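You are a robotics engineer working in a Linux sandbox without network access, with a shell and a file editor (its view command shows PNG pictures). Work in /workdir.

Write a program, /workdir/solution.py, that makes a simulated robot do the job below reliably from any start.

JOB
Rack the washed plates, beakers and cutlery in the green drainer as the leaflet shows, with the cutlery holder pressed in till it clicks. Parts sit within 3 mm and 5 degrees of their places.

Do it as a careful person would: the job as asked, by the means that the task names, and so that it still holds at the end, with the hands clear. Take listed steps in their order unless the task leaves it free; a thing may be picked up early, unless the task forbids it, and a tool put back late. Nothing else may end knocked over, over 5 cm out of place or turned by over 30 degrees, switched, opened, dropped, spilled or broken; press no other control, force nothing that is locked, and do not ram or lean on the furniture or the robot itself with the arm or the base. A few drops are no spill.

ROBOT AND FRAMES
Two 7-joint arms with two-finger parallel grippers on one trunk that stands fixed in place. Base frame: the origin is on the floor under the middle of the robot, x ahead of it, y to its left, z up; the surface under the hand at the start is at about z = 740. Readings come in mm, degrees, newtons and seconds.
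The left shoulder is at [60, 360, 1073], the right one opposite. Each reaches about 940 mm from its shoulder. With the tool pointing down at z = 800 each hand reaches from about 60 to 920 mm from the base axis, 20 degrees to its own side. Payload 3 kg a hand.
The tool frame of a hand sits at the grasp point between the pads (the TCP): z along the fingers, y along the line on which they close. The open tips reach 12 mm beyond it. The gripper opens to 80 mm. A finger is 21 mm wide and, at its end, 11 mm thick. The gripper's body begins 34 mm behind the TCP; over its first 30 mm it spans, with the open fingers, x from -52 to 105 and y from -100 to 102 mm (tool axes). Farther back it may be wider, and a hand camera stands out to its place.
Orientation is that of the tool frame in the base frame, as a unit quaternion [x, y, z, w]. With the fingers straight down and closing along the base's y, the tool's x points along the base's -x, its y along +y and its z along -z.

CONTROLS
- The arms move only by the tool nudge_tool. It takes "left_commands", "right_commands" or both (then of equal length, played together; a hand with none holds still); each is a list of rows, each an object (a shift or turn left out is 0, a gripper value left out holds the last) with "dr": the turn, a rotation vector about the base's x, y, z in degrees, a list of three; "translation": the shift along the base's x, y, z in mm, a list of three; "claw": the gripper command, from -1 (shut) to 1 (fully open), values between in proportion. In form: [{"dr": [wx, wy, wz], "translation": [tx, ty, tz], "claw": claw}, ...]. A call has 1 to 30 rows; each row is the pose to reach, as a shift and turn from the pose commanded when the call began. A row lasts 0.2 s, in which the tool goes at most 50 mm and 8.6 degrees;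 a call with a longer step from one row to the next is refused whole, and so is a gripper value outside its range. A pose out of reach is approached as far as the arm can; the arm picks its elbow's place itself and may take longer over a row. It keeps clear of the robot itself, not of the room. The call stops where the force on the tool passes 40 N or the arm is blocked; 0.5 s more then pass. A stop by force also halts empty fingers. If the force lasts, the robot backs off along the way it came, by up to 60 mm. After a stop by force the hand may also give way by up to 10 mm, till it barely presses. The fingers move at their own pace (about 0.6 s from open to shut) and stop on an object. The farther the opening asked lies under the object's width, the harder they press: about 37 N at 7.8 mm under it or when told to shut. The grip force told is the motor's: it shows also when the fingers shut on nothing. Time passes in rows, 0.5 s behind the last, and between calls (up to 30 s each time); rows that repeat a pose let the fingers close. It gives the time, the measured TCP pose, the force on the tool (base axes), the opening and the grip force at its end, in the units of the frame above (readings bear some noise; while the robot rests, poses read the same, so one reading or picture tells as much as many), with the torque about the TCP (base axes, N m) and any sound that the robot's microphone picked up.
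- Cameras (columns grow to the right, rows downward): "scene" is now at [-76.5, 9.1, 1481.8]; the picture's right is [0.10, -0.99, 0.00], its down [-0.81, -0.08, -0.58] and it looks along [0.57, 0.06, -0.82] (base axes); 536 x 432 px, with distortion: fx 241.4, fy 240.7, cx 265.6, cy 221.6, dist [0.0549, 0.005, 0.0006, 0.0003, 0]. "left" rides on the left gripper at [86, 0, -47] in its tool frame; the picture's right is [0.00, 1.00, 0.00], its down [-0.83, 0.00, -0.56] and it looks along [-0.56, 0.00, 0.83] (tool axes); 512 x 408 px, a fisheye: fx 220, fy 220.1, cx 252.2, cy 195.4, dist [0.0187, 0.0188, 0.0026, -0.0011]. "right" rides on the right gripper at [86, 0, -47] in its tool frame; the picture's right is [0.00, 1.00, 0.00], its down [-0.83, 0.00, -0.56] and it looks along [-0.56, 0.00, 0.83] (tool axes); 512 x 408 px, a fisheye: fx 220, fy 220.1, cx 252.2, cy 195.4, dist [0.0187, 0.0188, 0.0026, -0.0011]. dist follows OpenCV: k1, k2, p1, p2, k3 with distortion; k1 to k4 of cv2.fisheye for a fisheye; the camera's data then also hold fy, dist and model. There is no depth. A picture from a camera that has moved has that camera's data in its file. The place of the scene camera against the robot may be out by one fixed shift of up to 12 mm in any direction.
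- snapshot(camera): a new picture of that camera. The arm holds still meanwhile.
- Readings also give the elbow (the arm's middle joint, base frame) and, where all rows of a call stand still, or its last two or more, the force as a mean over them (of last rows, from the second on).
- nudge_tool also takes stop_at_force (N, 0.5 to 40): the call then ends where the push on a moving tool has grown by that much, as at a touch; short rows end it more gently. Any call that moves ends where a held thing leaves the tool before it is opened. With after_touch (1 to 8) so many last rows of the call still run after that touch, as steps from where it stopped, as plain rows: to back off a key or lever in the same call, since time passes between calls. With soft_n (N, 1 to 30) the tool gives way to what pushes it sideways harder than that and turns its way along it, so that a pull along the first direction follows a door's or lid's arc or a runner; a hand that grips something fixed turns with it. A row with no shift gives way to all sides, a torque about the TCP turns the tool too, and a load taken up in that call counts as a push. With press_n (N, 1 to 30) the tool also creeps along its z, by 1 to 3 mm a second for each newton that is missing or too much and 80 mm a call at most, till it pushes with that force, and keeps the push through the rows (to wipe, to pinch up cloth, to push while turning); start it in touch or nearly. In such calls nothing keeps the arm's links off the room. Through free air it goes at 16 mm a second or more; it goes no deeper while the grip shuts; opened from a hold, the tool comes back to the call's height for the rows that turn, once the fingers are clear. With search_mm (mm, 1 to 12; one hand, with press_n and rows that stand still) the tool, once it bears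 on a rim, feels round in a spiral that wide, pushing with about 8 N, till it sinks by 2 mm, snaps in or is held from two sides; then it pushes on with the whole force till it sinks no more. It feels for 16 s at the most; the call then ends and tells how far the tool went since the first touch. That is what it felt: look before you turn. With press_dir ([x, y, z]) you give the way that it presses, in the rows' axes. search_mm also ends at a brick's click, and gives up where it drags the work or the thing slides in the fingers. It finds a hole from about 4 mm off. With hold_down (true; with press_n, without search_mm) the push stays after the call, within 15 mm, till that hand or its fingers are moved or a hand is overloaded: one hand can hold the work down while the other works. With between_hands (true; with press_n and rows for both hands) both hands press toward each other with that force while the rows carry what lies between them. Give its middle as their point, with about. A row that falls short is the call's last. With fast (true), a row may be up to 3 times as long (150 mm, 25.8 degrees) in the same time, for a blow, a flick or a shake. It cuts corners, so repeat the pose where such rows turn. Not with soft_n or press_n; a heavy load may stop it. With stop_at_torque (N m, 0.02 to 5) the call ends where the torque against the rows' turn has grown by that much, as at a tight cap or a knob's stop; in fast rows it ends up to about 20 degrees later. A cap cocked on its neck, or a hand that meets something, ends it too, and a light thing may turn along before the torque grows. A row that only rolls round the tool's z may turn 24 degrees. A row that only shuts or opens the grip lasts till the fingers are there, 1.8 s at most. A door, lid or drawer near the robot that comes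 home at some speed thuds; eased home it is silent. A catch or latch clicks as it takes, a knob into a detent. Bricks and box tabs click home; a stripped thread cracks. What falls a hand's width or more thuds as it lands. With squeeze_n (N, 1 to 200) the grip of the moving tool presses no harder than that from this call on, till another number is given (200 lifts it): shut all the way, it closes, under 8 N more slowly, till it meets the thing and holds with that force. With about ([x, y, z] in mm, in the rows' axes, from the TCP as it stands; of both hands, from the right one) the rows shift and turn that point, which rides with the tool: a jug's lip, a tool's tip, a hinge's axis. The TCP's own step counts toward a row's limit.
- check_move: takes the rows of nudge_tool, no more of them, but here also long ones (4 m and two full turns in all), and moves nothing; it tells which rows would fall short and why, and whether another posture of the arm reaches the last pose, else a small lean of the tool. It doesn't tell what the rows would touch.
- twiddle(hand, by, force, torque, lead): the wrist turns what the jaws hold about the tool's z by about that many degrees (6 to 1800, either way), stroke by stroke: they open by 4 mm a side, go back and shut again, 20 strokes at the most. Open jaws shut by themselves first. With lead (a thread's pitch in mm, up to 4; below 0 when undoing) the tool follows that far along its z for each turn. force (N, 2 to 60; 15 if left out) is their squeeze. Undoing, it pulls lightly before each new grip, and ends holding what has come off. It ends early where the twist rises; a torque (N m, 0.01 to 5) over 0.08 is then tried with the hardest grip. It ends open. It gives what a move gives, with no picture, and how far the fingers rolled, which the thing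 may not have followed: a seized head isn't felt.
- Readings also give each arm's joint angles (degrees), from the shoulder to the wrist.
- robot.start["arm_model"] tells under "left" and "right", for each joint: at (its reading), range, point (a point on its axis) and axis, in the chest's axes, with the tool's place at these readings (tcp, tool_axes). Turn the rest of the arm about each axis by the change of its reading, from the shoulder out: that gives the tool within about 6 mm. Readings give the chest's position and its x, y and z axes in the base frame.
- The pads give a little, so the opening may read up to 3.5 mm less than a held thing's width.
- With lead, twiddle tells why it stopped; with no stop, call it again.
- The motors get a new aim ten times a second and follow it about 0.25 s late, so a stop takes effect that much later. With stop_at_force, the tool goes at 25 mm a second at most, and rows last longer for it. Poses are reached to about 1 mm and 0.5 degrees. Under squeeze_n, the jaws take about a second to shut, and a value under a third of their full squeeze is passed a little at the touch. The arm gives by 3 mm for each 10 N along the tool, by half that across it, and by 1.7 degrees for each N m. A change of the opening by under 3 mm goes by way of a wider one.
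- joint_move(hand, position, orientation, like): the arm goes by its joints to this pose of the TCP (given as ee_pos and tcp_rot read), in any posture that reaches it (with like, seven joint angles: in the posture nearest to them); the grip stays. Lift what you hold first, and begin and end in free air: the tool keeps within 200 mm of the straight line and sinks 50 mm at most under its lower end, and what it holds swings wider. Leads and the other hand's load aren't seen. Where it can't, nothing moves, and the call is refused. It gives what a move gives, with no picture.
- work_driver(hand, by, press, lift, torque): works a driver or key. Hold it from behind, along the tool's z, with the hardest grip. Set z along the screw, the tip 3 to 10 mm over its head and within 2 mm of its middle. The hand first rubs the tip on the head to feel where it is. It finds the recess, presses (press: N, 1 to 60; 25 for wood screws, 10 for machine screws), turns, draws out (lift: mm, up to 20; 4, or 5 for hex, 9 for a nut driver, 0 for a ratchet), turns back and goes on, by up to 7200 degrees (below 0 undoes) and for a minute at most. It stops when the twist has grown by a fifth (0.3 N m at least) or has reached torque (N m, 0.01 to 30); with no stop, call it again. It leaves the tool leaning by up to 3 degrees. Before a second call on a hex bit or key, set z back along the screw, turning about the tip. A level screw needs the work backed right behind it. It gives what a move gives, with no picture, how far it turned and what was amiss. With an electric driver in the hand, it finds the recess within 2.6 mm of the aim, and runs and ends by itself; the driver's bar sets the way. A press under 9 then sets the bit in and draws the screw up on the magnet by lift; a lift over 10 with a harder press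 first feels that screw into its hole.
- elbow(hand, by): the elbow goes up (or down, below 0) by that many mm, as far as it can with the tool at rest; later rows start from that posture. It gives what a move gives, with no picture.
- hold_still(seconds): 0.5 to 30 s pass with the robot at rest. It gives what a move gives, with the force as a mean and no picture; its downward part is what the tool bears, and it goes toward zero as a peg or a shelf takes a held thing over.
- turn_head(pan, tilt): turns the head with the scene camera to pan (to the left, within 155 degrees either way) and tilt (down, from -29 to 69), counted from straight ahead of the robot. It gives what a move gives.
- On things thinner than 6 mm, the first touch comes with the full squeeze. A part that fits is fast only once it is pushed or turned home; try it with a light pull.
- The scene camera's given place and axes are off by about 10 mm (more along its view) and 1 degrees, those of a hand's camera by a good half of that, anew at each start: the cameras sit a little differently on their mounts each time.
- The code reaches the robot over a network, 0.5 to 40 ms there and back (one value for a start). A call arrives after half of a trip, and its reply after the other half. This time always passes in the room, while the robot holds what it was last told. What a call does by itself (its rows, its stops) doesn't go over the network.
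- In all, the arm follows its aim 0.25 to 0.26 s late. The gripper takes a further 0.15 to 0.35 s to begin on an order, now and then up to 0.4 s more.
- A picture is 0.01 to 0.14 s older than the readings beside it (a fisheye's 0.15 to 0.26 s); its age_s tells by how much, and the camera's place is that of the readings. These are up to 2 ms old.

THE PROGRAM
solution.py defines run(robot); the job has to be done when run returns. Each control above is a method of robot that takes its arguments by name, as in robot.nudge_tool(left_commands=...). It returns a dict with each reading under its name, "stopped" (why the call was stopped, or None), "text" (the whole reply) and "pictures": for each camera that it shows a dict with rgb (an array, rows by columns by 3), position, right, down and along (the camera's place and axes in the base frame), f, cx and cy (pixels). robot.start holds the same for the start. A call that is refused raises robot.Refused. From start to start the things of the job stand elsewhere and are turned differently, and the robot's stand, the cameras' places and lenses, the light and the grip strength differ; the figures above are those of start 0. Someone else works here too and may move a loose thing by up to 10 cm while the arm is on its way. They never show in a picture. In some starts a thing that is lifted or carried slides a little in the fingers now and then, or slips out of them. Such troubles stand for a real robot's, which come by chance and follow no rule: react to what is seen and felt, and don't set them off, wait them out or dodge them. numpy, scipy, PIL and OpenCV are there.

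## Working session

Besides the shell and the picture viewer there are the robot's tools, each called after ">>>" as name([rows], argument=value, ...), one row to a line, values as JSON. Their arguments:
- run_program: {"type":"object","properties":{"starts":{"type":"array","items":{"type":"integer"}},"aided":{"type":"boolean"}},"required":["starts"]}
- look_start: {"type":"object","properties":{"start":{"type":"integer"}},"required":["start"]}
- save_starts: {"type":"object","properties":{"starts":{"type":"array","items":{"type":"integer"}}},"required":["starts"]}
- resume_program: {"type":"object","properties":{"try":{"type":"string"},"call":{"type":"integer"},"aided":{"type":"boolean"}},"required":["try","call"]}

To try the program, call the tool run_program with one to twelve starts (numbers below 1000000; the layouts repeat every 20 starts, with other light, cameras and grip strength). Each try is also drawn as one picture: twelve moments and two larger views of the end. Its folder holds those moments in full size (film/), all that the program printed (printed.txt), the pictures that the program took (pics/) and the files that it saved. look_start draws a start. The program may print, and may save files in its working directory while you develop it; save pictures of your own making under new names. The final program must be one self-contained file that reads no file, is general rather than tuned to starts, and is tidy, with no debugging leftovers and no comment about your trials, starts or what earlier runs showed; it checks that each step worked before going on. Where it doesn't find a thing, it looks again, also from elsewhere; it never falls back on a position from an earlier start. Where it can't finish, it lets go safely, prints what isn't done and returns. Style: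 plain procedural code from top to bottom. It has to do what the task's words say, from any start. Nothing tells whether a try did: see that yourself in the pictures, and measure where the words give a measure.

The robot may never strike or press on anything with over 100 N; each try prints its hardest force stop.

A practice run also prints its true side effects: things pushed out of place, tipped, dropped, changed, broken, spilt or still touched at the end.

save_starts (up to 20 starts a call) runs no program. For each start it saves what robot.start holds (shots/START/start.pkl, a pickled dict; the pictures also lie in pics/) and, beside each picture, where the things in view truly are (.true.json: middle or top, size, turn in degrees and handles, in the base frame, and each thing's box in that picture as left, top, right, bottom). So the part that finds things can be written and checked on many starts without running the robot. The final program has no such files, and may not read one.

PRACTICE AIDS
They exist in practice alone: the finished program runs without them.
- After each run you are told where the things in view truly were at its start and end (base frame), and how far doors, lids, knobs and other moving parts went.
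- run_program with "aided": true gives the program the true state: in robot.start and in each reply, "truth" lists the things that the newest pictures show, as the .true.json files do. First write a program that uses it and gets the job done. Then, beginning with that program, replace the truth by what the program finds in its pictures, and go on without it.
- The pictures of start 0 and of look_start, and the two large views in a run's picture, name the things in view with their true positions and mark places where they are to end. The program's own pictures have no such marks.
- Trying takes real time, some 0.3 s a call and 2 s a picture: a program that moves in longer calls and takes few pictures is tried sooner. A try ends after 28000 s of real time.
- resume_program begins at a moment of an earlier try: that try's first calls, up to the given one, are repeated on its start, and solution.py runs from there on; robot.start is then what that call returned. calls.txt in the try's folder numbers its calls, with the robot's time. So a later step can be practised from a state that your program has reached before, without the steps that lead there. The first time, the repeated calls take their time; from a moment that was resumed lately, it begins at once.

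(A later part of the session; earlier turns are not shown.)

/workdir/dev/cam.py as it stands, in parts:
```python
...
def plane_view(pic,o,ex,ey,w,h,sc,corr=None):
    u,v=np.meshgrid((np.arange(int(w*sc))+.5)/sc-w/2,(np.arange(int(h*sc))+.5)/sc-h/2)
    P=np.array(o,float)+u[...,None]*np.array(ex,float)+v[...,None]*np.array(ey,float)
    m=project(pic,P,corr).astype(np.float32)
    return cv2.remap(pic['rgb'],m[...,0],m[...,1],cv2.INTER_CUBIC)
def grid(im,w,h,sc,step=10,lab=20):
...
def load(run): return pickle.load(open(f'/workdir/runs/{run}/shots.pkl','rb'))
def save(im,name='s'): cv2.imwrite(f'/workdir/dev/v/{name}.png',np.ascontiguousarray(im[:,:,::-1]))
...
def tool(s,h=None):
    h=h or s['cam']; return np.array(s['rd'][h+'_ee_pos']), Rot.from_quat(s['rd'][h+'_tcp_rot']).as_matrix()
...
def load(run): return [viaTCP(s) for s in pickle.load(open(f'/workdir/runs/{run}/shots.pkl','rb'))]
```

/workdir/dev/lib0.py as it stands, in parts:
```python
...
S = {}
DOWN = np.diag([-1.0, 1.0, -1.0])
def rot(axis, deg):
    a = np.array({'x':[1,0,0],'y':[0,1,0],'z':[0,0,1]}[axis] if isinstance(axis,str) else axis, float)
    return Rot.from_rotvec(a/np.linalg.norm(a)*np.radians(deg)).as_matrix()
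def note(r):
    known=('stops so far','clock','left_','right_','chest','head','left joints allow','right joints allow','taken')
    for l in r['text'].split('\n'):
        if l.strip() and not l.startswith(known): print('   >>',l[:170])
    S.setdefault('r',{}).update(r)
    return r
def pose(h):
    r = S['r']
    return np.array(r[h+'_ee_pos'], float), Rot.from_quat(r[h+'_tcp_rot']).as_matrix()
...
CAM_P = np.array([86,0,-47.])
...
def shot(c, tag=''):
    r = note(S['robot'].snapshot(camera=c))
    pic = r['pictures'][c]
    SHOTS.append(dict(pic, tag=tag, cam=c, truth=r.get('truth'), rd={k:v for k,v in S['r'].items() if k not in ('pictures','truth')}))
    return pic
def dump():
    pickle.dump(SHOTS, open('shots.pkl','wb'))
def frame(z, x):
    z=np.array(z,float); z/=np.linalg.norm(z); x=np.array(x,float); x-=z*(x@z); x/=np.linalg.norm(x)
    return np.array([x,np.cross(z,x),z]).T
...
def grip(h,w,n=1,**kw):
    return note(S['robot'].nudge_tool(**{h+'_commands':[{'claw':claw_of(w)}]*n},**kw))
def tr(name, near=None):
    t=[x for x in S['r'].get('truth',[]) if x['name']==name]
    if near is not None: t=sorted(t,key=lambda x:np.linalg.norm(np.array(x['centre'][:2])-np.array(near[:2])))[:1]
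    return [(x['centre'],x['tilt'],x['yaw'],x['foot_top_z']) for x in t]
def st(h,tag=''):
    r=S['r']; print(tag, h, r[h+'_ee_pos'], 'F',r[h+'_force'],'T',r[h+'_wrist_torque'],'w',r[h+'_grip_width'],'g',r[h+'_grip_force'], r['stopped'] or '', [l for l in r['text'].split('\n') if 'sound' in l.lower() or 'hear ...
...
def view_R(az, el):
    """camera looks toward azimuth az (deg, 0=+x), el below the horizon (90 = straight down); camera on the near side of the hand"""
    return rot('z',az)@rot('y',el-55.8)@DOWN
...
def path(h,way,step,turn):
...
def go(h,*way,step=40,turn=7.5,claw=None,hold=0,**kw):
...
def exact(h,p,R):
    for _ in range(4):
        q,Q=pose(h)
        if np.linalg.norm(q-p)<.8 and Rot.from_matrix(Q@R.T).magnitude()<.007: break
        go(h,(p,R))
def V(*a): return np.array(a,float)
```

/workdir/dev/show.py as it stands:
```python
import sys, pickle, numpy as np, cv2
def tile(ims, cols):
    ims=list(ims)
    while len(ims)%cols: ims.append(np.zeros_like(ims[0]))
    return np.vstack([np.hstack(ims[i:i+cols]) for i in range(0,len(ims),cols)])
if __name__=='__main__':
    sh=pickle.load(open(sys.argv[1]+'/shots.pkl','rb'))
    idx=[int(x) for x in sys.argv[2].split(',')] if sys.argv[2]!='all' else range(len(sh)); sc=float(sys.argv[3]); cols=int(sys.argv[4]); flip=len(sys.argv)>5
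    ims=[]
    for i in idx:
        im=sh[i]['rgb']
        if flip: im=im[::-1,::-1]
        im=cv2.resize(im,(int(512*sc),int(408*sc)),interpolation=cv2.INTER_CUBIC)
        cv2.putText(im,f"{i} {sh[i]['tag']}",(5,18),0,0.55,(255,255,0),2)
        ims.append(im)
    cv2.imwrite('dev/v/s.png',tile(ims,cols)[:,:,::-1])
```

>>> resume_program(try="012_start0", call=22, aided=true)

```text
start 0: the program ran to its end; ended at 96 s after 53 calls; force stops 0; side effects: none; picture: runs/013_start0/film.png
truly, at the start (base frame, mm): small plate middle [315.0, 295.0, 763.0], turned -90.0 degrees; small plate middle [561.0, 502.0, 763.0], turned 109.0 degrees; small plate middle [495.0, 295.0, 763.0], turned -90.0 degrees; small plate middle [322.0, 549.0, 763.0], turned -2.0 degrees; beaker middle [358.0, -415.0, 787.0], turned 136.0 degrees; beaker middle [615.0, -359.0, 781.0], turned 126.0 degrees; beaker middle [581.0, -156.0, 791.0], turned 21.0 degrees; rice spoon middle [390.0, -255.0, 755.0], turned 27.0 degrees; rice spoon middle [333.0, -255.0, 755.0], turned 27.0 degrees; small ladle middle [270.0, -273.0, 761.0], turned 101.0 degrees; cutlery holder middle [465.0, -240.0, 788.0], turned -179.0 degrees; drainer leaflet middle [761.0, 165.0, 873.0], turned -86.0 degrees; dish drainer middle [405.0, 25.0, 794.0], turned -90.0 degrees; long draining board middle [405.0, 90.0, 754.0], turned -90.0 degrees
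truly, at the end (base frame, mm): small plate middle [315.0, 295.0, 763.0], turned -90.0 degrees; small plate middle [561.0, 502.0, 763.0], turned 109.0 degrees; small plate middle [495.0, 295.0, 763.0], turned -90.0 degrees; small plate middle [322.0, 549.0, 763.0], turned -2.0 degrees; beaker middle [615.0, -359.0, 781.0], turned 126.0 degrees; beaker middle [581.0, -156.0, 791.0], turned 21.0 degrees; rice spoon middle [451.0, -73.0, 824.0], turned -109.0 degrees; rice spoon middle [345.0, -58.0, 772.0], turned -123.0 degrees; small ladle middle [270.0, -273.0, 761.0], turned 101.0 degrees; cutlery holder middle [404.0, -107.0, 808.0], turned 90.0 degrees; dish drainer middle [405.0, 25.0, 794.0], turned -90.0 degrees; long draining board middle [405.0, 90.0, 754.0], turned -90.0 degrees; drainer leaflet middle [761.0, 165.0, 873.0], turned -86.0 degrees
at right [391.3, -306.1, 764.5] F [0.6, 0.1, 0.8] T [0.01, -0.01, -0.01] w 42.0 g 0.1  
shut right [391.2, -306.2, 764.3] F [0.2, 0.1, -0.1] T [-0.03, 0.0, 0.02] w 32.4 g 3.0  
up right [389.7, -302.6, 793.6] F [-0.2, 0.0, -0.9] T [-0.02, 0.01, 0.04] w 32.4 g 3.2  
([390.0, -251.0, 784.0], 90, -177.0, [779.0, 790.0]) [ 0.3 51.6 -9.6]
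up right [390.2, -286.6, 833.9] F [0.4, 0.9, -0.5] T [-0.01, -0.01, 0.0] w 32.4 g 3.3  
([390.0, -235.0, 824.0], 89, -114.0, [816.0, 831.0]) [-0.2 51.6 -9.9]
up right [389.6, -245.7, 872.5] F [-0.2, -0.6, -1.8] T [0.01, -0.01, 0.02] w 32.4 g 3.4  
([389.0, -194.0, 862.0], 88, -123.0, [854.0, 870.0]) [ -0.6  51.7 -10.5]
up right [389.8, -245.4, 924.1] F [-0.3, -0.3, 0.0] T [0.01, 0.0, 0.0] w 32.4 g 3.0  
([389.0, -194.0, 914.0], 89, -127.0, [907.0, 921.0]) [ -0.8  51.4 -10.1]
hard right [389.8, -245.5, 924.0] F [-0.6, 0.0, -0.1] T [-0.02, -0.02, 0.02] w 30.6 g 30.9  
([389.0, -194.0, 914.0], 89, -127.0, [906.0, 921.0]) [ -0.8  51.5 -10. ]
[([449.0, -55.0, 973.0], 88, -115.0, [965.0, 981.0])]
down right [449.2, -104.6, 907.8] F [0.5, -0.1, 0.1] T [0.01, 0.0, -0.01] w 30.6 g 30.9  
[([449.0, -54.0, 897.0], 88, -114.0, [889.0, 905.0])]
[([451.0, -73.0, 824.0], 43, -109.0, [761.0, 886.0])]
at right [332.3, -305.7, 764.2] F [0.0, 0.8, -0.5] T [0.01, 0.01, -0.03] w 42.4 g 0.0  
shut right [332.3, -305.7, 764.1] F [0.4, -0.1, -0.3] T [-0.03, -0.02, -0.02] w 32.1 g 4.4  
up right [333.4, -303.0, 792.7] F [0.2, 0.3, -1.2] T [0.01, 0.01, -0.03] w 32.1 g 4.6  
([333.0, -252.0, 784.0], 90, -176.0, [778.0, 790.0]) [-0.4 51.  -8.7]
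up right [332.2, -285.7, 834.2] F [0.7, 0.3, -0.4] T [0.0, 0.02, 0.01] w 32.1 g 4.3  
([333.0, -235.0, 825.0], 90, -173.0, [819.0, 831.0]) [ 0.8 50.7 -9.2]
up right [333.2, -246.0, 873.3] F [0.5, 0.7, 0.0] T [-0.01, -0.03, 0.01] w 32.1 g 5.2  
([334.0, -195.0, 865.0], 90, 173.0, [859.0, 871.0]) [ 0.8 51.  -8.3]
up right [332.3, -245.2, 924.1] F [-0.7, 0.4, 0.6] T [0.01, -0.04, 0.0] w 32.1 g 4.3  
([333.0, -195.0, 915.0], 90, -166.0, [909.0, 921.0]) [ 0.7 50.2 -9.1]
hard right [332.4, -245.2, 923.9] F [-0.4, -0.8, 0.0] T [-0.02, 0.02, 0.0] w 30.8 g 32.0  
([333.0, -195.0, 915.0], 89, -165.0, [908.0, 921.0]) [ 0.6 50.2 -8.9]
[([360.0, -55.0, 975.0], 90, -179.0, [965.0, 984.0])]
down right [361.7, -106.2, 907.2] F [0.8, 0.0, -0.5] T [0.02, 0.0, 0.01] w 29.3 g 35.5  
[([361.0, -56.0, 898.0], 90, -178.0, [889.0, 908.0])]
[([345.0, -58.0, 772.0], 86, -123.0, [762.0, 782.0])]
```

View /workdir/runs/013_start0/film.png

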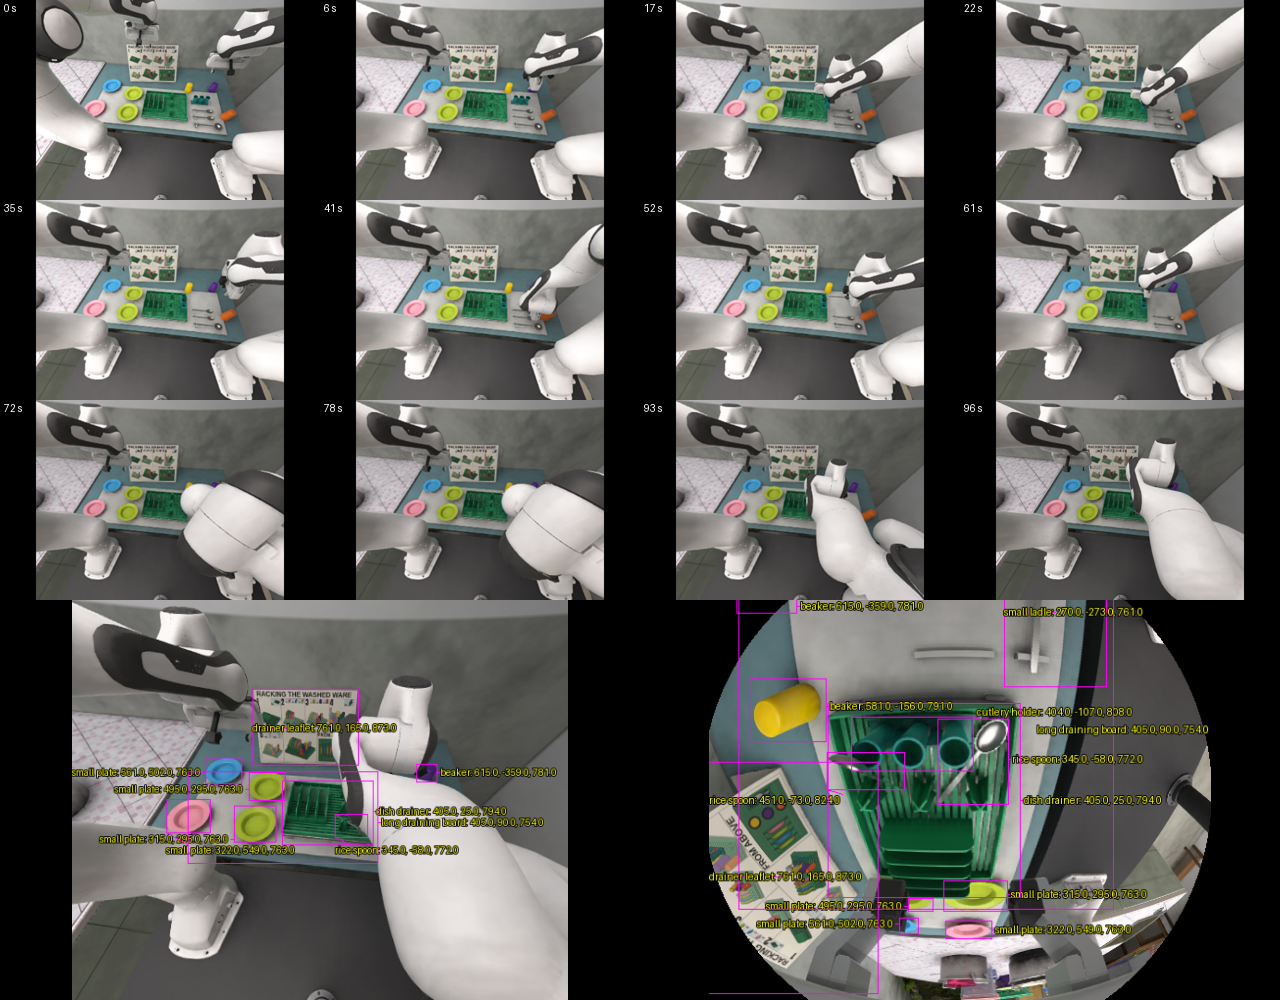

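```bash
cd /workdir/dev; python - <<'E'
from cam import *
sh=load('008_start0')
for i,s in enumerate(sh): 
    o='left' if s['cam']=='right' else 'right'
    print(i,s['cam'],s['tag'],np.round(s['position']),np.round(s['along'],2), np.round(tool(s,o)[0]) if s['cam']!='scene' else '', np.round(tool(s,o)[1][:,0],1) if s['cam']!='scene' else '')
E
```

```text
0 right plate [543.  69. 868.] [-0.    0.98 -0.19] [553. 296. 950.] [-0.  1. -0.]
1 left above [555. 381. 837.] [-0.01 -0.56 -0.83] [544. 163. 895.] [-0.  -0.7 -0.7]
2 left down [553. 381. 815.] [ 0.   -0.56 -0.83] [544. 163. 895.] [-0.  -0.7 -0.7]
3 right down [544.  69. 868.] [ 0.    0.98 -0.19] [553. 295. 768.] [-0.  1. -0.]
4 left shut [554. 381. 816.] [-0.   -0.56 -0.83] [544. 163. 895.] [-0.  -0.7 -0.7]
5 right shut [544.  69. 868.] [ 0.    0.98 -0.19] [554. 295. 769.] [-0.  1. -0.]
6 right up10 [544.  69. 868.] [ 0.    0.98 -0.19] [553. 296. 776.] [ 0.  1. -0.]
7 right up25 [544.  69. 868.] [ 0.    0.98 -0.19] [553. 295. 791.] [-0.  1.  0.]
8 right up50 [544.  69. 868.] [ 0.    0.98 -0.19] [554. 295. 816.] [0. 1. 0.]
9 right up90 [544.  69. 868.] [ 0.    0.98 -0.19] [553. 295. 856.] [0. 1. 0.]
10 right up150 [544.  69. 868.] [ 0.    0.98 -0.19] [555. 294. 915.] [0. 1. 0.]
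11 left up [554. 380. 962.] [ 0.01 -0.56 -0.83] [544. 163. 895.] [-0.  -0.7 -0.7]
12 left hard [554. 380. 961.] [ 0.01 -0.56 -0.83] [544. 163. 895.] [-0.  -0.7 -0.7]
13 right hard [544.  69. 868.] [ 0.    0.98 -0.19] [555. 294. 914.] [0. 1. 0.]
```

```bash
cd /workdir; cat > dev/t9.py <<'E'
def run(robot):
    S['robot']=robot; note(robot.start); note(robot.hold_still(seconds=.5))
    D=V(405,25,0)
    h='right'; o='left'
    go(h,(V(480,-150,1000),DOWN),claw=40)
    R=view_R(-90,5); go(o,(V(480,130,1075)-R@CAM_P,R),hold=1)
    for yaw in (0,90):
        go(h,(V(480,-150,1000),rot('z',yaw)@DOWN),hold=1); shot(o,'yaw%d'%yaw)
    go(o,(V(450,400,1050),DOWN))
    for name,c,phi,pitch,sq,cx in [('rice spoon',(390,-306),20,25,8,44.5),('rice spoon',(333,-306),20,30,8,-44.5)]:
        R=rot('x',phi)@frame([0,0,-1],[0,-1,0]); g=V(*c,766)
        go(h,(V(*c,1000),R),claw=42); go(h,(g+[0,0,40],R)); exact(h,g+[0,0,25],R); go(h,(g,R),step=4,stop_at_force=3); st(h,'at'); shot(h,'at'); print(S['r']['right_joint angles'])
        grip(h,0,squeeze_n=sq); st(h,'shut')
        go(h,(g+[0,0,160],R)); st(h,'up'); shot(h,'up'); p,Q=pose(h); t=tr(name,p+[0,30,-30])[0]; print(t,np.round(t[0]-p,1))
        Rp=rot('x',-90+pitch)@frame([0,0,-1],[0,-1,0]); A=Rp@R.T
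        tip=A@V(0,126,-7)
        cup=D+[cx-1,-131.5,846]
        go(h,(cup-tip+[0,-100,40],Rp),(cup-tip+[0,0,30],Rp)); exact(h,cup-tip+[0,0,12],Rp); shot(h,'over'); p,Q=pose(h); print(tr(name,p),p); print(S['r']['right_joint angles'],S['r']['right_elbow'])
        go(h,(cup-tip+[0,0,-66],Rp),step=5,stop_at_force=2); st(h,'down'); shot(h,'down'); print(tr(name,p)); shot('scene','down')
        grip(h,46); p,_=pose(h); go(h,(p-40*Rp[:,2],Rp),(p-40*Rp[:,2]+[0,0,60],Rp),step=15); shot(h,'left'); print(tr(name,p))
    dump()
E
cat dev/lib0.py dev/t9.py > solution.py
```

```text
(no output)
```

>>> resume_program(try="012_start0", call=22, aided=true)

```text
start 0: the program ran to its end; ended at 97 s after 47 calls; force stops 5, the hardest at 43 N; side effects: none; picture: runs/014_start0/film.png
truly, at the start (base frame, mm): small plate middle [315.0, 295.0, 763.0], turned -90.0 degrees; small plate middle [561.0, 502.0, 763.0], turned 109.0 degrees; small plate middle [495.0, 295.0, 763.0], turned -90.0 degrees; small plate middle [322.0, 549.0, 763.0], turned -2.0 degrees; beaker middle [358.0, -415.0, 787.0], turned 136.0 degrees; beaker middle [615.0, -359.0, 781.0], turned 126.0 degrees; beaker middle [581.0, -156.0, 791.0], turned 21.0 degrees; rice spoon middle [390.0, -255.0, 755.0], turned 27.0 degrees; rice spoon middle [333.0, -255.0, 755.0], turned 27.0 degrees; small ladle middle [270.0, -273.0, 761.0], turned 101.0 degrees; cutlery holder middle [465.0, -240.0, 788.0], turned -179.0 degrees; drainer leaflet middle [761.0, 165.0, 873.0], turned -86.0 degrees; dish drainer middle [405.0, 25.0, 794.0], turned -90.0 degrees; long draining board middle [405.0, 90.0, 754.0], turned -90.0 degrees
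truly, at the end (base frame, mm): small plate middle [315.0, 295.0, 763.0], turned -90.0 degrees; small plate middle [561.0, 502.0, 763.0], turned 109.0 degrees; small plate middle [495.0, 295.0, 763.0], turned -90.0 degrees; small plate middle [322.0, 549.0, 763.0], turned -2.0 degrees; beaker middle [355.0, -424.0, 786.0], turned 129.0 degrees; beaker middle [615.0, -359.0, 781.0], turned 126.0 degrees; beaker middle [581.0, -156.0, 791.0], turned 21.0 degrees; rice spoon middle [448.0, -123.0, 850.0], turned -88.0 degrees; rice spoon middle [333.0, -255.0, 755.0], turned 26.0 degrees; small ladle middle [270.0, -273.0, 761.0], turned 101.0 degrees; cutlery holder middle [404.0, -107.0, 808.0], turned 90.0 degrees; dish drainer middle [405.0, 25.0, 794.0], turned -90.0 degrees; long draining board middle [405.0, 90.0, 754.0], turned -90.0 degrees; drainer leaflet middle [761.0, 165.0, 873.0], turned -86.0 degrees
 -157.4]
shut right [389.8, -306.2, 766.4] F [-0.4, -1.3, 0.2] T [0.01, 0.02, 0.0] w 31.7 g 8.2  
up right [390.9, -306.0, 927.0] F [0.6, -0.1, -0.6] T [0.03, 0.02, 0.02] w 31.7 g 8.7  
([391.0, -255.0, 916.0], 90, 165.0, [910.0, 922.0]) [  0.1  51.  -11. ]
[([448.0, -117.0, 932.0], 5, -91.0, [857.0, 1007.0])] [ 448.2 -110.3  983.9]
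[24.9, 23.9, 27.4, 109.8, -43.1, 108.8, -24.1] [220.5, -242.2, 1332.2]
down right [448.0, -110.9, 905.8] F [0.3, -1.2, -0.1] T [-0.02, 0.01, 0.0] w 31.7 g 8.1  
[([448.0, -118.0, 854.0], 5, -91.0, [779.0, 929.0])]
[([448.0, -123.0, 850.0], 14, -88.0, [776.0, 924.0])]
   >> stopped in row 7 (right hand): the force on the tool passed its limit at 40 N (the readings are from after the stop); the commanded pose is now the measured one
   >> stopped in row 1 (right hand): the force on the tool passed its limit at 40 N (the readings are from after the stop); the commanded pose is now the measured one
   >> stopped in row 1 (right hand): the force on the tool passed its limit at 40 N (the readings are from after the stop); the commanded pose is now the measured one
   >> stopped in row 1 (right hand): the force on the tool passed its limit at 40 N (the readings are from after the stop); the commanded pose is now the measured one
   >> stopped in row 1 (right hand): the force on the tool passed its limit at 43 N (the readings are from after the stop); the commanded pose is now the measured one
   >> stopped in row 2 (right hand): the force on the tool changed by as much as was asked; the commanded pose now lies on the row's line, as far along as the tool got
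at right [336.9, -309.5, 808.0] F [-0.8, -1.2, 2.2] T [-0.16, -0.02, 0.02] w 42.4 g 0.0 stopped in row 2 (right hand): the force on the tool changed by as much as was asked; the commanded pose now lies on the row's line, as far along as the tool got 
[-29.5, 0.1, 46.0, 169.7, 74.4, 14.9, -145.7]
shut right [336.7, -310.2, 808.1] F [0.2, -0.8, 3.1] T [-0.3, 0.0, -0.01] w 0.0 g 18.3  
up right [333.5, -304.7, 926.5] F [-0.3, 0.2, 0.1] T [-0.03, 0.03, -0.02] w 0.0 g 18.4  
([333.0, -255.0, 755.0], 90, 26.0, [750.0, 760.0]) [  -0.5   49.7 -171.5]
[([448.0, -123.0, 850.0], 14, -88.0, [776.0, 924.0])] [ 359.4 -120.9  983.6]
[-46.2, -69.8, 92.2, 127.6, 16.0, 90.4, -74.0] [-86.4, -85.5, 1177.5]
down right [357.8, -120.4, 906.0] F [0.7, -0.6, -0.2] T [-0.01, 0.0, 0.03] w 0.0 g 18.2  
[([448.0, -123.0, 850.0], 14, -88.0, [776.0, 924.0])]
[([448.0, -123.0, 850.0], 14, -88.0, [776.0, 924.0])]
```

```bash
cd /workdir; python - <<'E'
import sys; sys.path.insert(0,'dev')
from cam import *
for i,s in enumerate(load('004_start0')): print(i,s['cam'],s['tag'],np.round(s['position']),np.round(s['along'],2))
for i,s in enumerate(load('014_start0')): print(i,s['cam'],s['tag'])
E
python dev/show.py runs/014_start0 0,1,4,5,6,7 0.9 3
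```

```text
0 left all [ 509.  145. 1011.] [ 0.89  0.06 -0.46]
1 left 60_150 [615. 305. 995.] [ 0.89  0.07 -0.45]
2 left 60_50 [621. 206. 993.] [ 0.89  0.06 -0.45]
3 left 60_-50 [629. 104. 995.] [ 0.89  0.06 -0.45]
4 left 60_-150 [633.   7. 994.] [ 0.89  0.06 -0.45]
5 left -20_-140 [599.  11. 923.] [ 0.89  0.06 -0.45]
6 left -20_0 [589. 154. 923.] [ 0.89  0.07 -0.45]
7 left -20_140 [576. 295. 924.] [ 0.89  0.06 -0.45]
8 right (405, 25, 1050) [ 402.   26. 1050.] [ 0. -0. -1.]
9 right (405, 100, 980) [407.  98. 980.] [ 0. -0. -1.]
10 right (405, -20, 960) [405. -19. 960.] [ 0.  0. -1.]
11 right (405, -100, 940) [ 405. -100.  942.] [ 0.  0. -1.]
12 right (340, -255, 950) [ 340. -254.  951.] [-0.  0. -1.]
13 right (465, -240, 960) [ 464. -241.  959.] [ 0.01  0.   -1.  ]
0 left yaw0
1 left yaw90
2 right at
3 right up
4 right over
5 right down
6 scene down
7 right left
8 right at
9 right up
10 right over
11 right down
12 scene down
13 right left
```

View /workdir/dev/v/s.png

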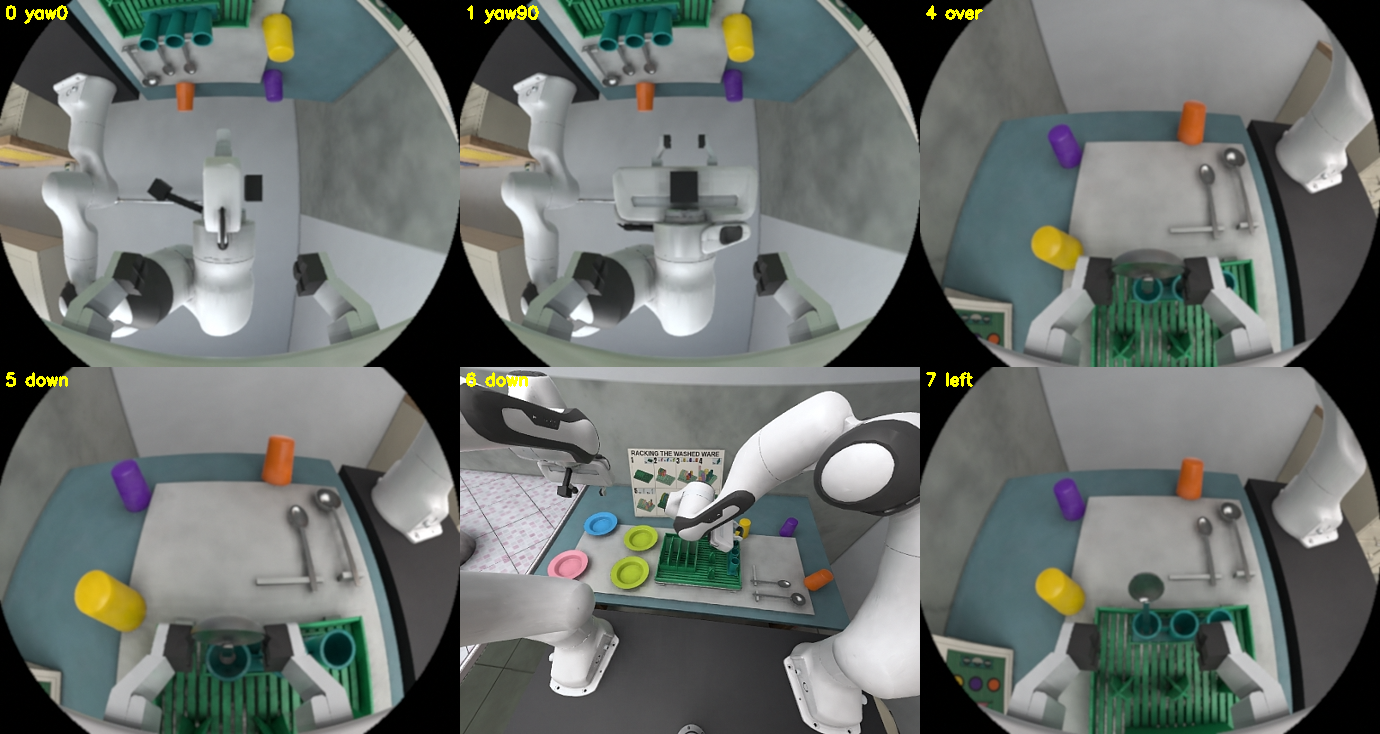

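```bash
cd /workdir/dev; python - <<'E'
from cam import *
sh=load('014_start0')
corr=np.array([4.6,-7.67,3.5,-.61,-.05,.31])
ims=[]
for k,ax in ((0,0),(1,1)):
    p,R=tool(sh[k],'right')
    a=plane_view(sh[k],p-100*R[:,2],R[:,ax],-R[:,2],280,300,2.3,corr); ims.append(grid(a,280,300,2.3))
save(np.hstack(ims))
sh=load('004_start0')
save(np.hstack([cv2.resize(sh[k]['rgb'][::-1,::-1][110:370,100:410],None,fx=2.2,fy=2.2,interpolation=cv2.INTER_CUBIC) for k in (5,7)]),'t')
E
```

```text
(no output)
```

View /workdir/dev/v/s.png

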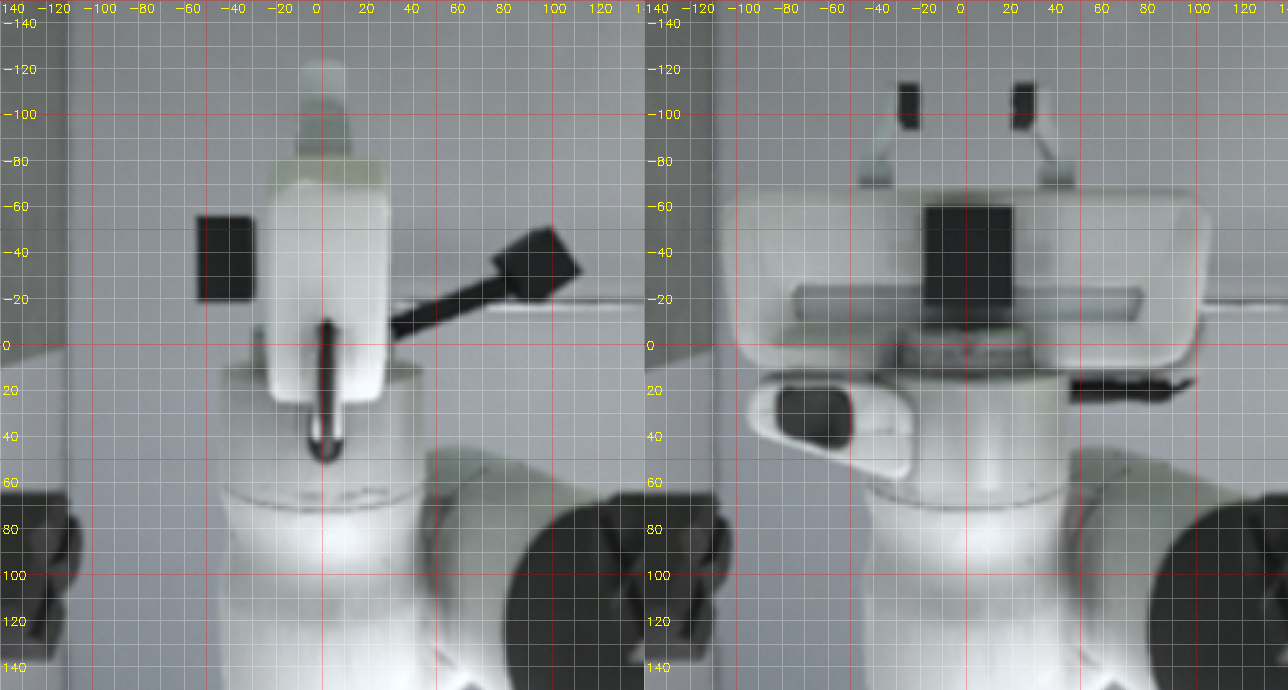

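View /workdir/dev/v/t.png

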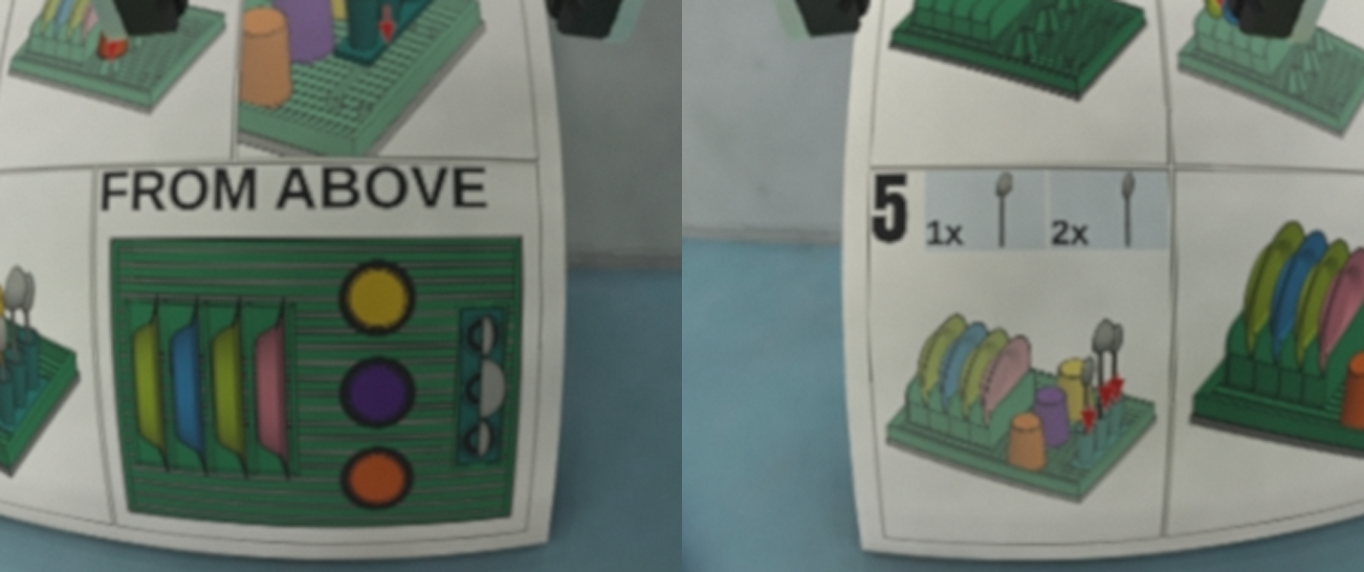

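```bash
cd /workdir
cd dev; python - <<'E'
from cam import *
sh=load('009_start0')
corr=np.array([-0.07,-2.56,11,.21,-.08,-.05])
a=plane_view(sh[11],[465,-240,760],[0,-1,0],[-1,0,0],70,70,9,corr)
a=np.clip((a/255.)**.6*330,0,255).astype(np.uint8)
a=grid(a,70,70,9,5,10)
b=cv2.resize(sh[10]['rgb'][::-1,::-1][130:290,150:360],None,fx=630/160,fy=630/160,interpolation=cv2.INTER_CUBIC)[:630]
b=np.clip((b/255.)**.6*300,0,255).astype(np.uint8)
save(np.hstack([a,b]))
E
```

```text
(no output)
```

View /workdir/dev/v/s.png

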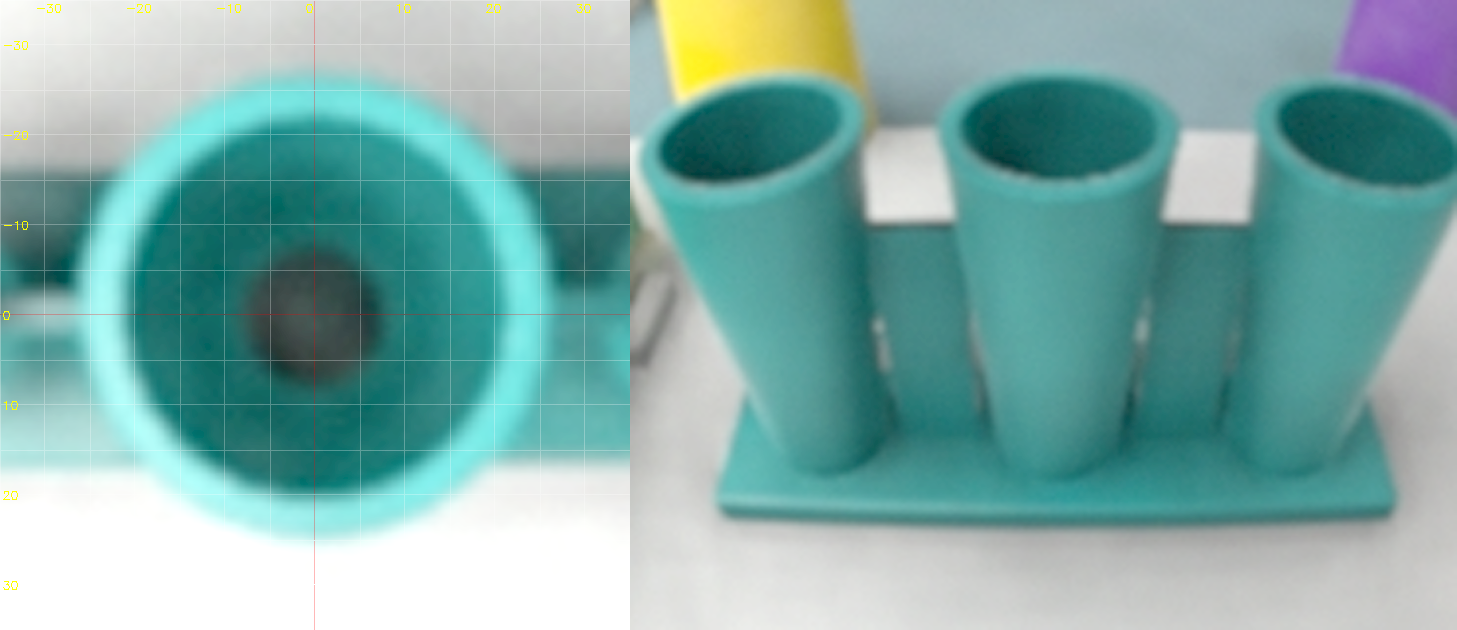

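```bash
cd /workdir
python - <<'E'
import json,numpy as np,pickle
for s in range(20):
    st=pickle.load(open(f'shots/{s}/start.pkl','rb'))
    T=json.load(open(f'shots/{s}/pics/000_scene.true.json'))['things']
    d=[t for t in T if t['name']=='dish drainer'][0]; L=[t for t in T if t['name']=='drainer leaflet'][0]
    p=st['pictures']['scene']
    print(s,d['centre'],d['size'],d['yaw'],L['size'],L['yaw'],st['chest position'],st['head pan, tilt'],st['left_ee_pos'],st['right_ee_pos'],round(p['f']),p['rgb'].shape,np.round(p['position']))
print(st.keys()); print(st['arm_model']['right'])
E
cat dev/calib1.py
```

```text
0 [405.0, 25.0, 794.0] [330.0, 240.0, 88.0] -90.0 [420.0, 193.0, 265.0] -86.0 [-0.1, 0.0, 1073.3] [6.0, 54.8] [643.8, 196.3, 1094.2] [511.9, -294.4, 1027.5] 241 (432, 536, 3) [ -76.    9. 1482.]
1 [505.0, 25.0, 794.0] [330.0, 240.0, 88.0] -90.0 [420.0, 193.0, 265.0] -90.0 [0.1, -0.0, 1073.2] [11.4, 52.1] [582.1, 269.0, 1097.9] [571.9, -302.9, 1068.2] 193 (432, 536, 3) [ -74.   18. 1486.]
2 [455.0, 75.0, 794.0] [330.0, 240.0, 88.0] -90.0 [420.0, 193.0, 265.0] -89.0 [-0.0, -0.0, 1072.9] [12.0, 53.0] [622.7, 305.7, 1086.3] [481.6, -267.5, 1041.4] 194 (432, 536, 3) [ -76.   19. 1484.]
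3 [455.0, 75.0, 794.0] [330.0, 240.0, 88.0] -90.0 [420.0, 193.0, 265.0] -90.0 [0.0, 0.0, 1072.9] [7.6, 51.5] [583.9, 162.6, 1099.1] [464.0, -221.5, 1012.3] 212 (432, 536, 3) [ -72.   12. 1487.]
4 [455.0, 25.0, 794.0] [330.0, 240.0, 88.0] -90.0 [420.0, 193.0, 265.0] -88.0 [0.0, -0.2, 1073.0] [9.5, 53.3] [504.4, 157.4, 1087.0] [476.3, -281.5, 1034.7] 246 (432, 536, 3) [ -75.   15. 1484.]
5 [455.0, -75.0, 794.0] [330.0, 240.0, 88.0] -90.0 [420.0, 193.0, 265.0] -92.0 [-0.1, 0.1, 1073.0] [1.5, 53.2] [481.4, 60.4, 1010.9] [537.4, -372.2, 1016.9] 212 (432, 536, 3) [ -74.    2. 1484.]
6 [455.0, 75.0, 794.0] [330.0, 240.0, 88.0] -90.0 [420.0, 193.0, 265.0] -96.0 [0.1, 0.1, 1073.1] [11.5, 54.1] [523.5, 236.3, 1001.4] [525.6, -254.8, 1101.7] 247 (432, 536, 3) [ -77.   18. 1483.]
7 [505.0, -75.0, 794.0] [330.0, 240.0, 88.0] -90.0 [420.0, 193.0, 265.0] -88.0 [0.0, -0.0, 1073.0] [-2.3, 52.3] [628.9, -3.5, 1090.9] [396.3, -421.9, 1089.1] 196 (432, 536, 3) [ -73.   -4. 1486.]
8 [405.0, 125.0, 794.0] [330.0, 240.0, 88.0] -90.0 [420.0, 193.0, 265.0] -85.0 [-0.1, 0.1, 1072.8] [13.4, 56.5] [558.5, 206.8, 1023.8] [555.3, -193.1, 1055.2] 267 (432, 536, 3) [ -81.   20. 1479.]
9 [505.0, -25.0, 794.0] [330.0, 240.0, 88.0] -90.0 [420.0, 193.0, 265.0] -94.0 [0.1, 0.1, 1073.0] [8.1, 50.6] [502.8, 117.2, 1084.5] [489.6, -420.5, 1095.3] 240 (432, 536, 3) [ -71.   13. 1488.]
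10 [405.0, 75.0, 794.0] [330.0, 240.0, 88.0] -90.0 [420.0, 193.0, 265.0] -88.0 [-0.1, 0.2, 1073.0] [9.2, 54.4] [614.2, 180.7, 1078.9] [477.7, -246.9, 1069.0] 261 (432, 536, 3) [ -77.   14. 1482.]
11 [505.0, 25.0, 794.0] [330.0, 240.0, 88.0] -90.0 [420.0, 193.0, 265.0] -86.0 [0.0, 0.1, 1073.2] [8.5, 51.5] [634.8, 163.2, 1104.3] [485.8, -255.9, 1021.0] 220 (432, 536, 3) [ -72.   14. 1487.]
12 [505.0, 75.0, 794.0] [330.0, 240.0, 88.0] -90.0 [420.0, 193.0, 265.0] -89.0 [-0.0, 0.1, 1072.8] [9.3, 56.6] [590.8, 286.6, 1056.3] [591.6, -310.5, 1015.7] 271 (432, 536, 3) [ -80.   14. 1479.]
13 [505.0, 75.0, 794.0] [330.0, 240.0, 88.0] -90.0 [420.0, 193.0, 265.0] -85.0 [0.0, -0.0, 1073.0] [10.2, 51.2] [609.1, 216.6, 1094.6] [574.8, -245.5, 1034.6] 256 (432, 536, 3) [ -73.   16. 1487.]
14 [455.0, 75.0, 794.0] [330.0, 240.0, 88.0] -90.0 [420.0, 193.0, 265.0] -97.0 [0.0, -0.1, 1072.8] [10.1, 54.2] [570.4, 291.9, 1025.7] [489.0, -202.0, 1011.5] 198 (432, 536, 3) [ -76.   16. 1483.]
15 [455.0, 25.0, 794.0] [330.0, 240.0, 88.0] -90.0 [420.0, 193.0, 265.0] -93.0 [0.0, -0.0, 1072.9] [8.0, 52.4] [481.3, 61.1, 1024.5] [493.4, -421.7, 1036.1] 199 (432, 536, 3) [ -74.   13. 1486.]
16 [505.0, -75.0, 794.0] [330.0, 240.0, 88.0] -90.0 [420.0, 193.0, 265.0] -96.0 [-0.0, -0.1, 1073.0] [0.8, 50.2] [483.8, 36.3, 1033.1] [455.5, -362.2, 1030.7] 206 (432, 536, 3) [-7.000e+01  1.000e+00  1.489e+03]
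17 [505.0, 25.0, 794.0] [330.0, 240.0, 88.0] -90.0 [420.0, 193.0, 265.0] -93.0 [-0.1, 0.2, 1073.0] [5.3, 49.9] [518.4, 175.5, 1009.2] [508.7, -211.7, 1059.6] 266 (432, 536, 3) [ -70.    9. 1490.]
18 [455.0, 75.0, 794.0] [330.0, 240.0, 88.0] -90.0 [420.0, 193.0, 265.0] -89.0 [0.0, 0.1, 1073.1] [8.0, 51.9] [573.8, 185.0, 1050.1] [512.0, -272.7, 1050.8] 255 (432, 536, 3) [ -73.   13. 1486.]
19 [405.0, 25.0, 794.0] [330.0, 240.0, 88.0] -90.0 [420.0, 193.0, 265.0] -87.0 [0.1, -0.2, 1073.2] [8.0, 55.7] [513.0, 165.3, 1047.9] [566.7, -313.3, 1038.0] 245 (432, 536, 3) [ -78.   12. 1480.]
dict_keys(['stopped', 'text', 'clock', 'left_ee_pos', 'left_tcp_rot', 'left_force', 'left_wrist_torque', 'left_grip_width', 'left_grip_force', 'left_joint angles', 'left_elbow', 'right_ee_pos', 'right_tcp_rot', 'right_force', 'right_wrist_torque', 'right_grip_width', 'right_grip_force', 'right_joint angles', 'right_elbow', 'chest position', 'chest axes', 'head pan, tilt', 'pictures', 'arm_model'])
{'at': [2.99, -4.46, 2.26, 128.93, 0.21, 55.52, 5.14], 'range': [[-164.0, 164.0], [-99.0, 99.0], [-164.0, 164.0], [6.0, 174.0], [-164.0, 164.0], [-33.0, 179.0], [-209.0, 119.0]], 'point': [[60.0, -360.0, 0.0], [60.0, -360.0, 0.0], [35.5, -361.3, 315.0], [117.4, -353.7, 321.5], [479.2, -321.0, 172.1], [479.2, -321.0, 172.1], [566.8, -313.2, 65.1]], 'axis': [[0.0, 0.0, 1.0], [-0.0521, 0.9986, 0.0], [-0.0776, -0.0041, 0.997], [-0.0914, 0.9958, -0.0031], [0.8211, 0.0736, -0.566], [-0.0893, 0.996, 0.0], [0.0001, 0.0, -1.0]], 'slides': [False, False, False, False, False, False, False], 'tcp': [566.8, -313.2, -34.9], 'tool_axes': [[-1.0, 0.0003, -0.0001], [0.0003, 1.0, 0.0], [0.0001, 0.0, -1.0]]}
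from cam import *
from scipy.optimize import least_squares
from scipy.ndimage import map_coordinates, gaussian_filter1d
np.set_printoptions(precision=2,suppress=True,linewidth=160)
sh=load('009_start0')+load('004_start0')[8:12]
def model(g):
    hx,hy,zr=g[0],g[1],g[2]
    P=[];T=[];K=[]
    for a,b in [((hx,-hy),(hx,hy)),((hx,hy),(-hx,hy)),((-hx,hy),(-hx,-hy)),((-hx,-hy),(hx,-hy))]:
        a=np.array([*a,zr]);b=np.array([*b,zr]); t=(b-a)/np.linalg.norm(b-a)
        for s in np.linspace(.04,.96,24): P.append(a+(b-a)*s);T.append(t);K.append(0)
    for i in range(5):
        for x in np.linspace(-50,50,11): P.append([x,g[3]-i*g[4],g[5]]);T.append([1,0,0]);K.append(1)
    for sg in (-1,1):
        for x in np.linspace(-55,55,11): P.append([x,g[8]+sg*g[9],g[10]]);T.append([1,0,0]);K.append(2)
    return np.array(P),np.array(T),np.array(K)
def normals(pic,P,T,corr):
    uv=project(pic,P,corr); t=project(pic,P+T,corr)-uv; t/=np.linalg.norm(t,axis=1)[:,None]; return uv,t,np.stack([-t[:,1],t[:,0]],1)
def find(pic,P,T,K,corr,reach):
    uv,t,n=normals(pic,P,T,corr)
    s=np.arange(-reach-3,reach+3.01,.25); q=uv[:,None]+n[:,None]*s[None,:,None]
    im=pic['rgb'].astype(float)
    ch=[sum(map_coordinates(im[...,c],[q[...,1]+t[:,1:2]*o,q[...,0]+t[:,0:1]*o],order=1) for o in (-1,0,1))/3 for c in range(3)]
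    e=-gaussian_filter1d(ch[1]-ch[0],3,axis=1,order=1)*4
    r=-gaussian_filter1d(ch[1],6,axis=1,order=2)*16
    f=np.where(K[:,None]==0,e,r); f[:,:12]=0; f[:,-12:]=0
    i=f.argmax(1); a=np.arange(len(P)); i=np.clip(i,1,len(s)-2)
    d=s[i]+.25*(f[a,i-1]-f[a,i+1])/(2*(f[a,i-1]-2*f[a,i]+f[a,i+1])-1e-9)
    ok=(f[a,i]>np.where(K==0,10,3))&(np.abs(d)<reach-.3)&(np.hypot(uv[:,0]-252,uv[:,1]-195)<235)&(uv[:,1]<370)&(uv[:,1]>6)
    c,_=campose(pic,corr); out=np.cross(T,[0,0,1]); v=(P-c)/np.linalg.norm(P-c,axis=1)[:,None]
    ok&=(K!=0)|((v*out).sum(1)>.15)
    ok&=(K==0)|(np.abs((v*out).sum(1))<.6)
    return uv+n*d[:,None],n,ok
views=[0,1,2,3,4,5,6,7,8,14,15,16,17,18,19,20,23,24,25,26]
x=np.r_[np.load('x0.npy'),0.5,0,-132,19.3,780]
def unpack(x,pic): 
    P,T,K=model(x[15:]); R=Rot.from_euler('z',x[14],degrees=True).as_matrix()
    return P@R.T+[x[12],x[13],0],T@R.T,K,(x[:6] if pic['cam']=='right' else x[6:12])
for reach in (4,4,3,3,3):
    obs=[find(sh[v],*unpack(x,sh[v]),reach) for v in views]
    def res(x,split=False):
        out=[]
        for v,(q,n,ok) in zip(views,obs):
            P,T,K,c=unpack(x,sh[v]); dist=np.linalg.norm(P-sh[v]['position'],axis=1)
            r=((project(sh[v],P,c)-q)*n).sum(1)+(K==0)*(x[21]*230/dist+x[22])
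            out.append(r[ok] if not split else [np.round(np.median(r[ok&m]),2) if (ok&m).sum()>4 else np.nan for m in [np.arange(len(K))//24==j for j in range(4)]+[K==1,K==2]])
        return np.array(out) if split else np.concatenate(out)
    o=least_squares(res,x,loss='cauchy',f_scale=.4); x=o.x
print(len(o.fun),np.median(np.abs(o.fun)));print(x[:6],x[6:12],x[12:15]);print(x[15:])
print(np.c_[views,res(x,True)])
np.save('x1.npy',x)
```

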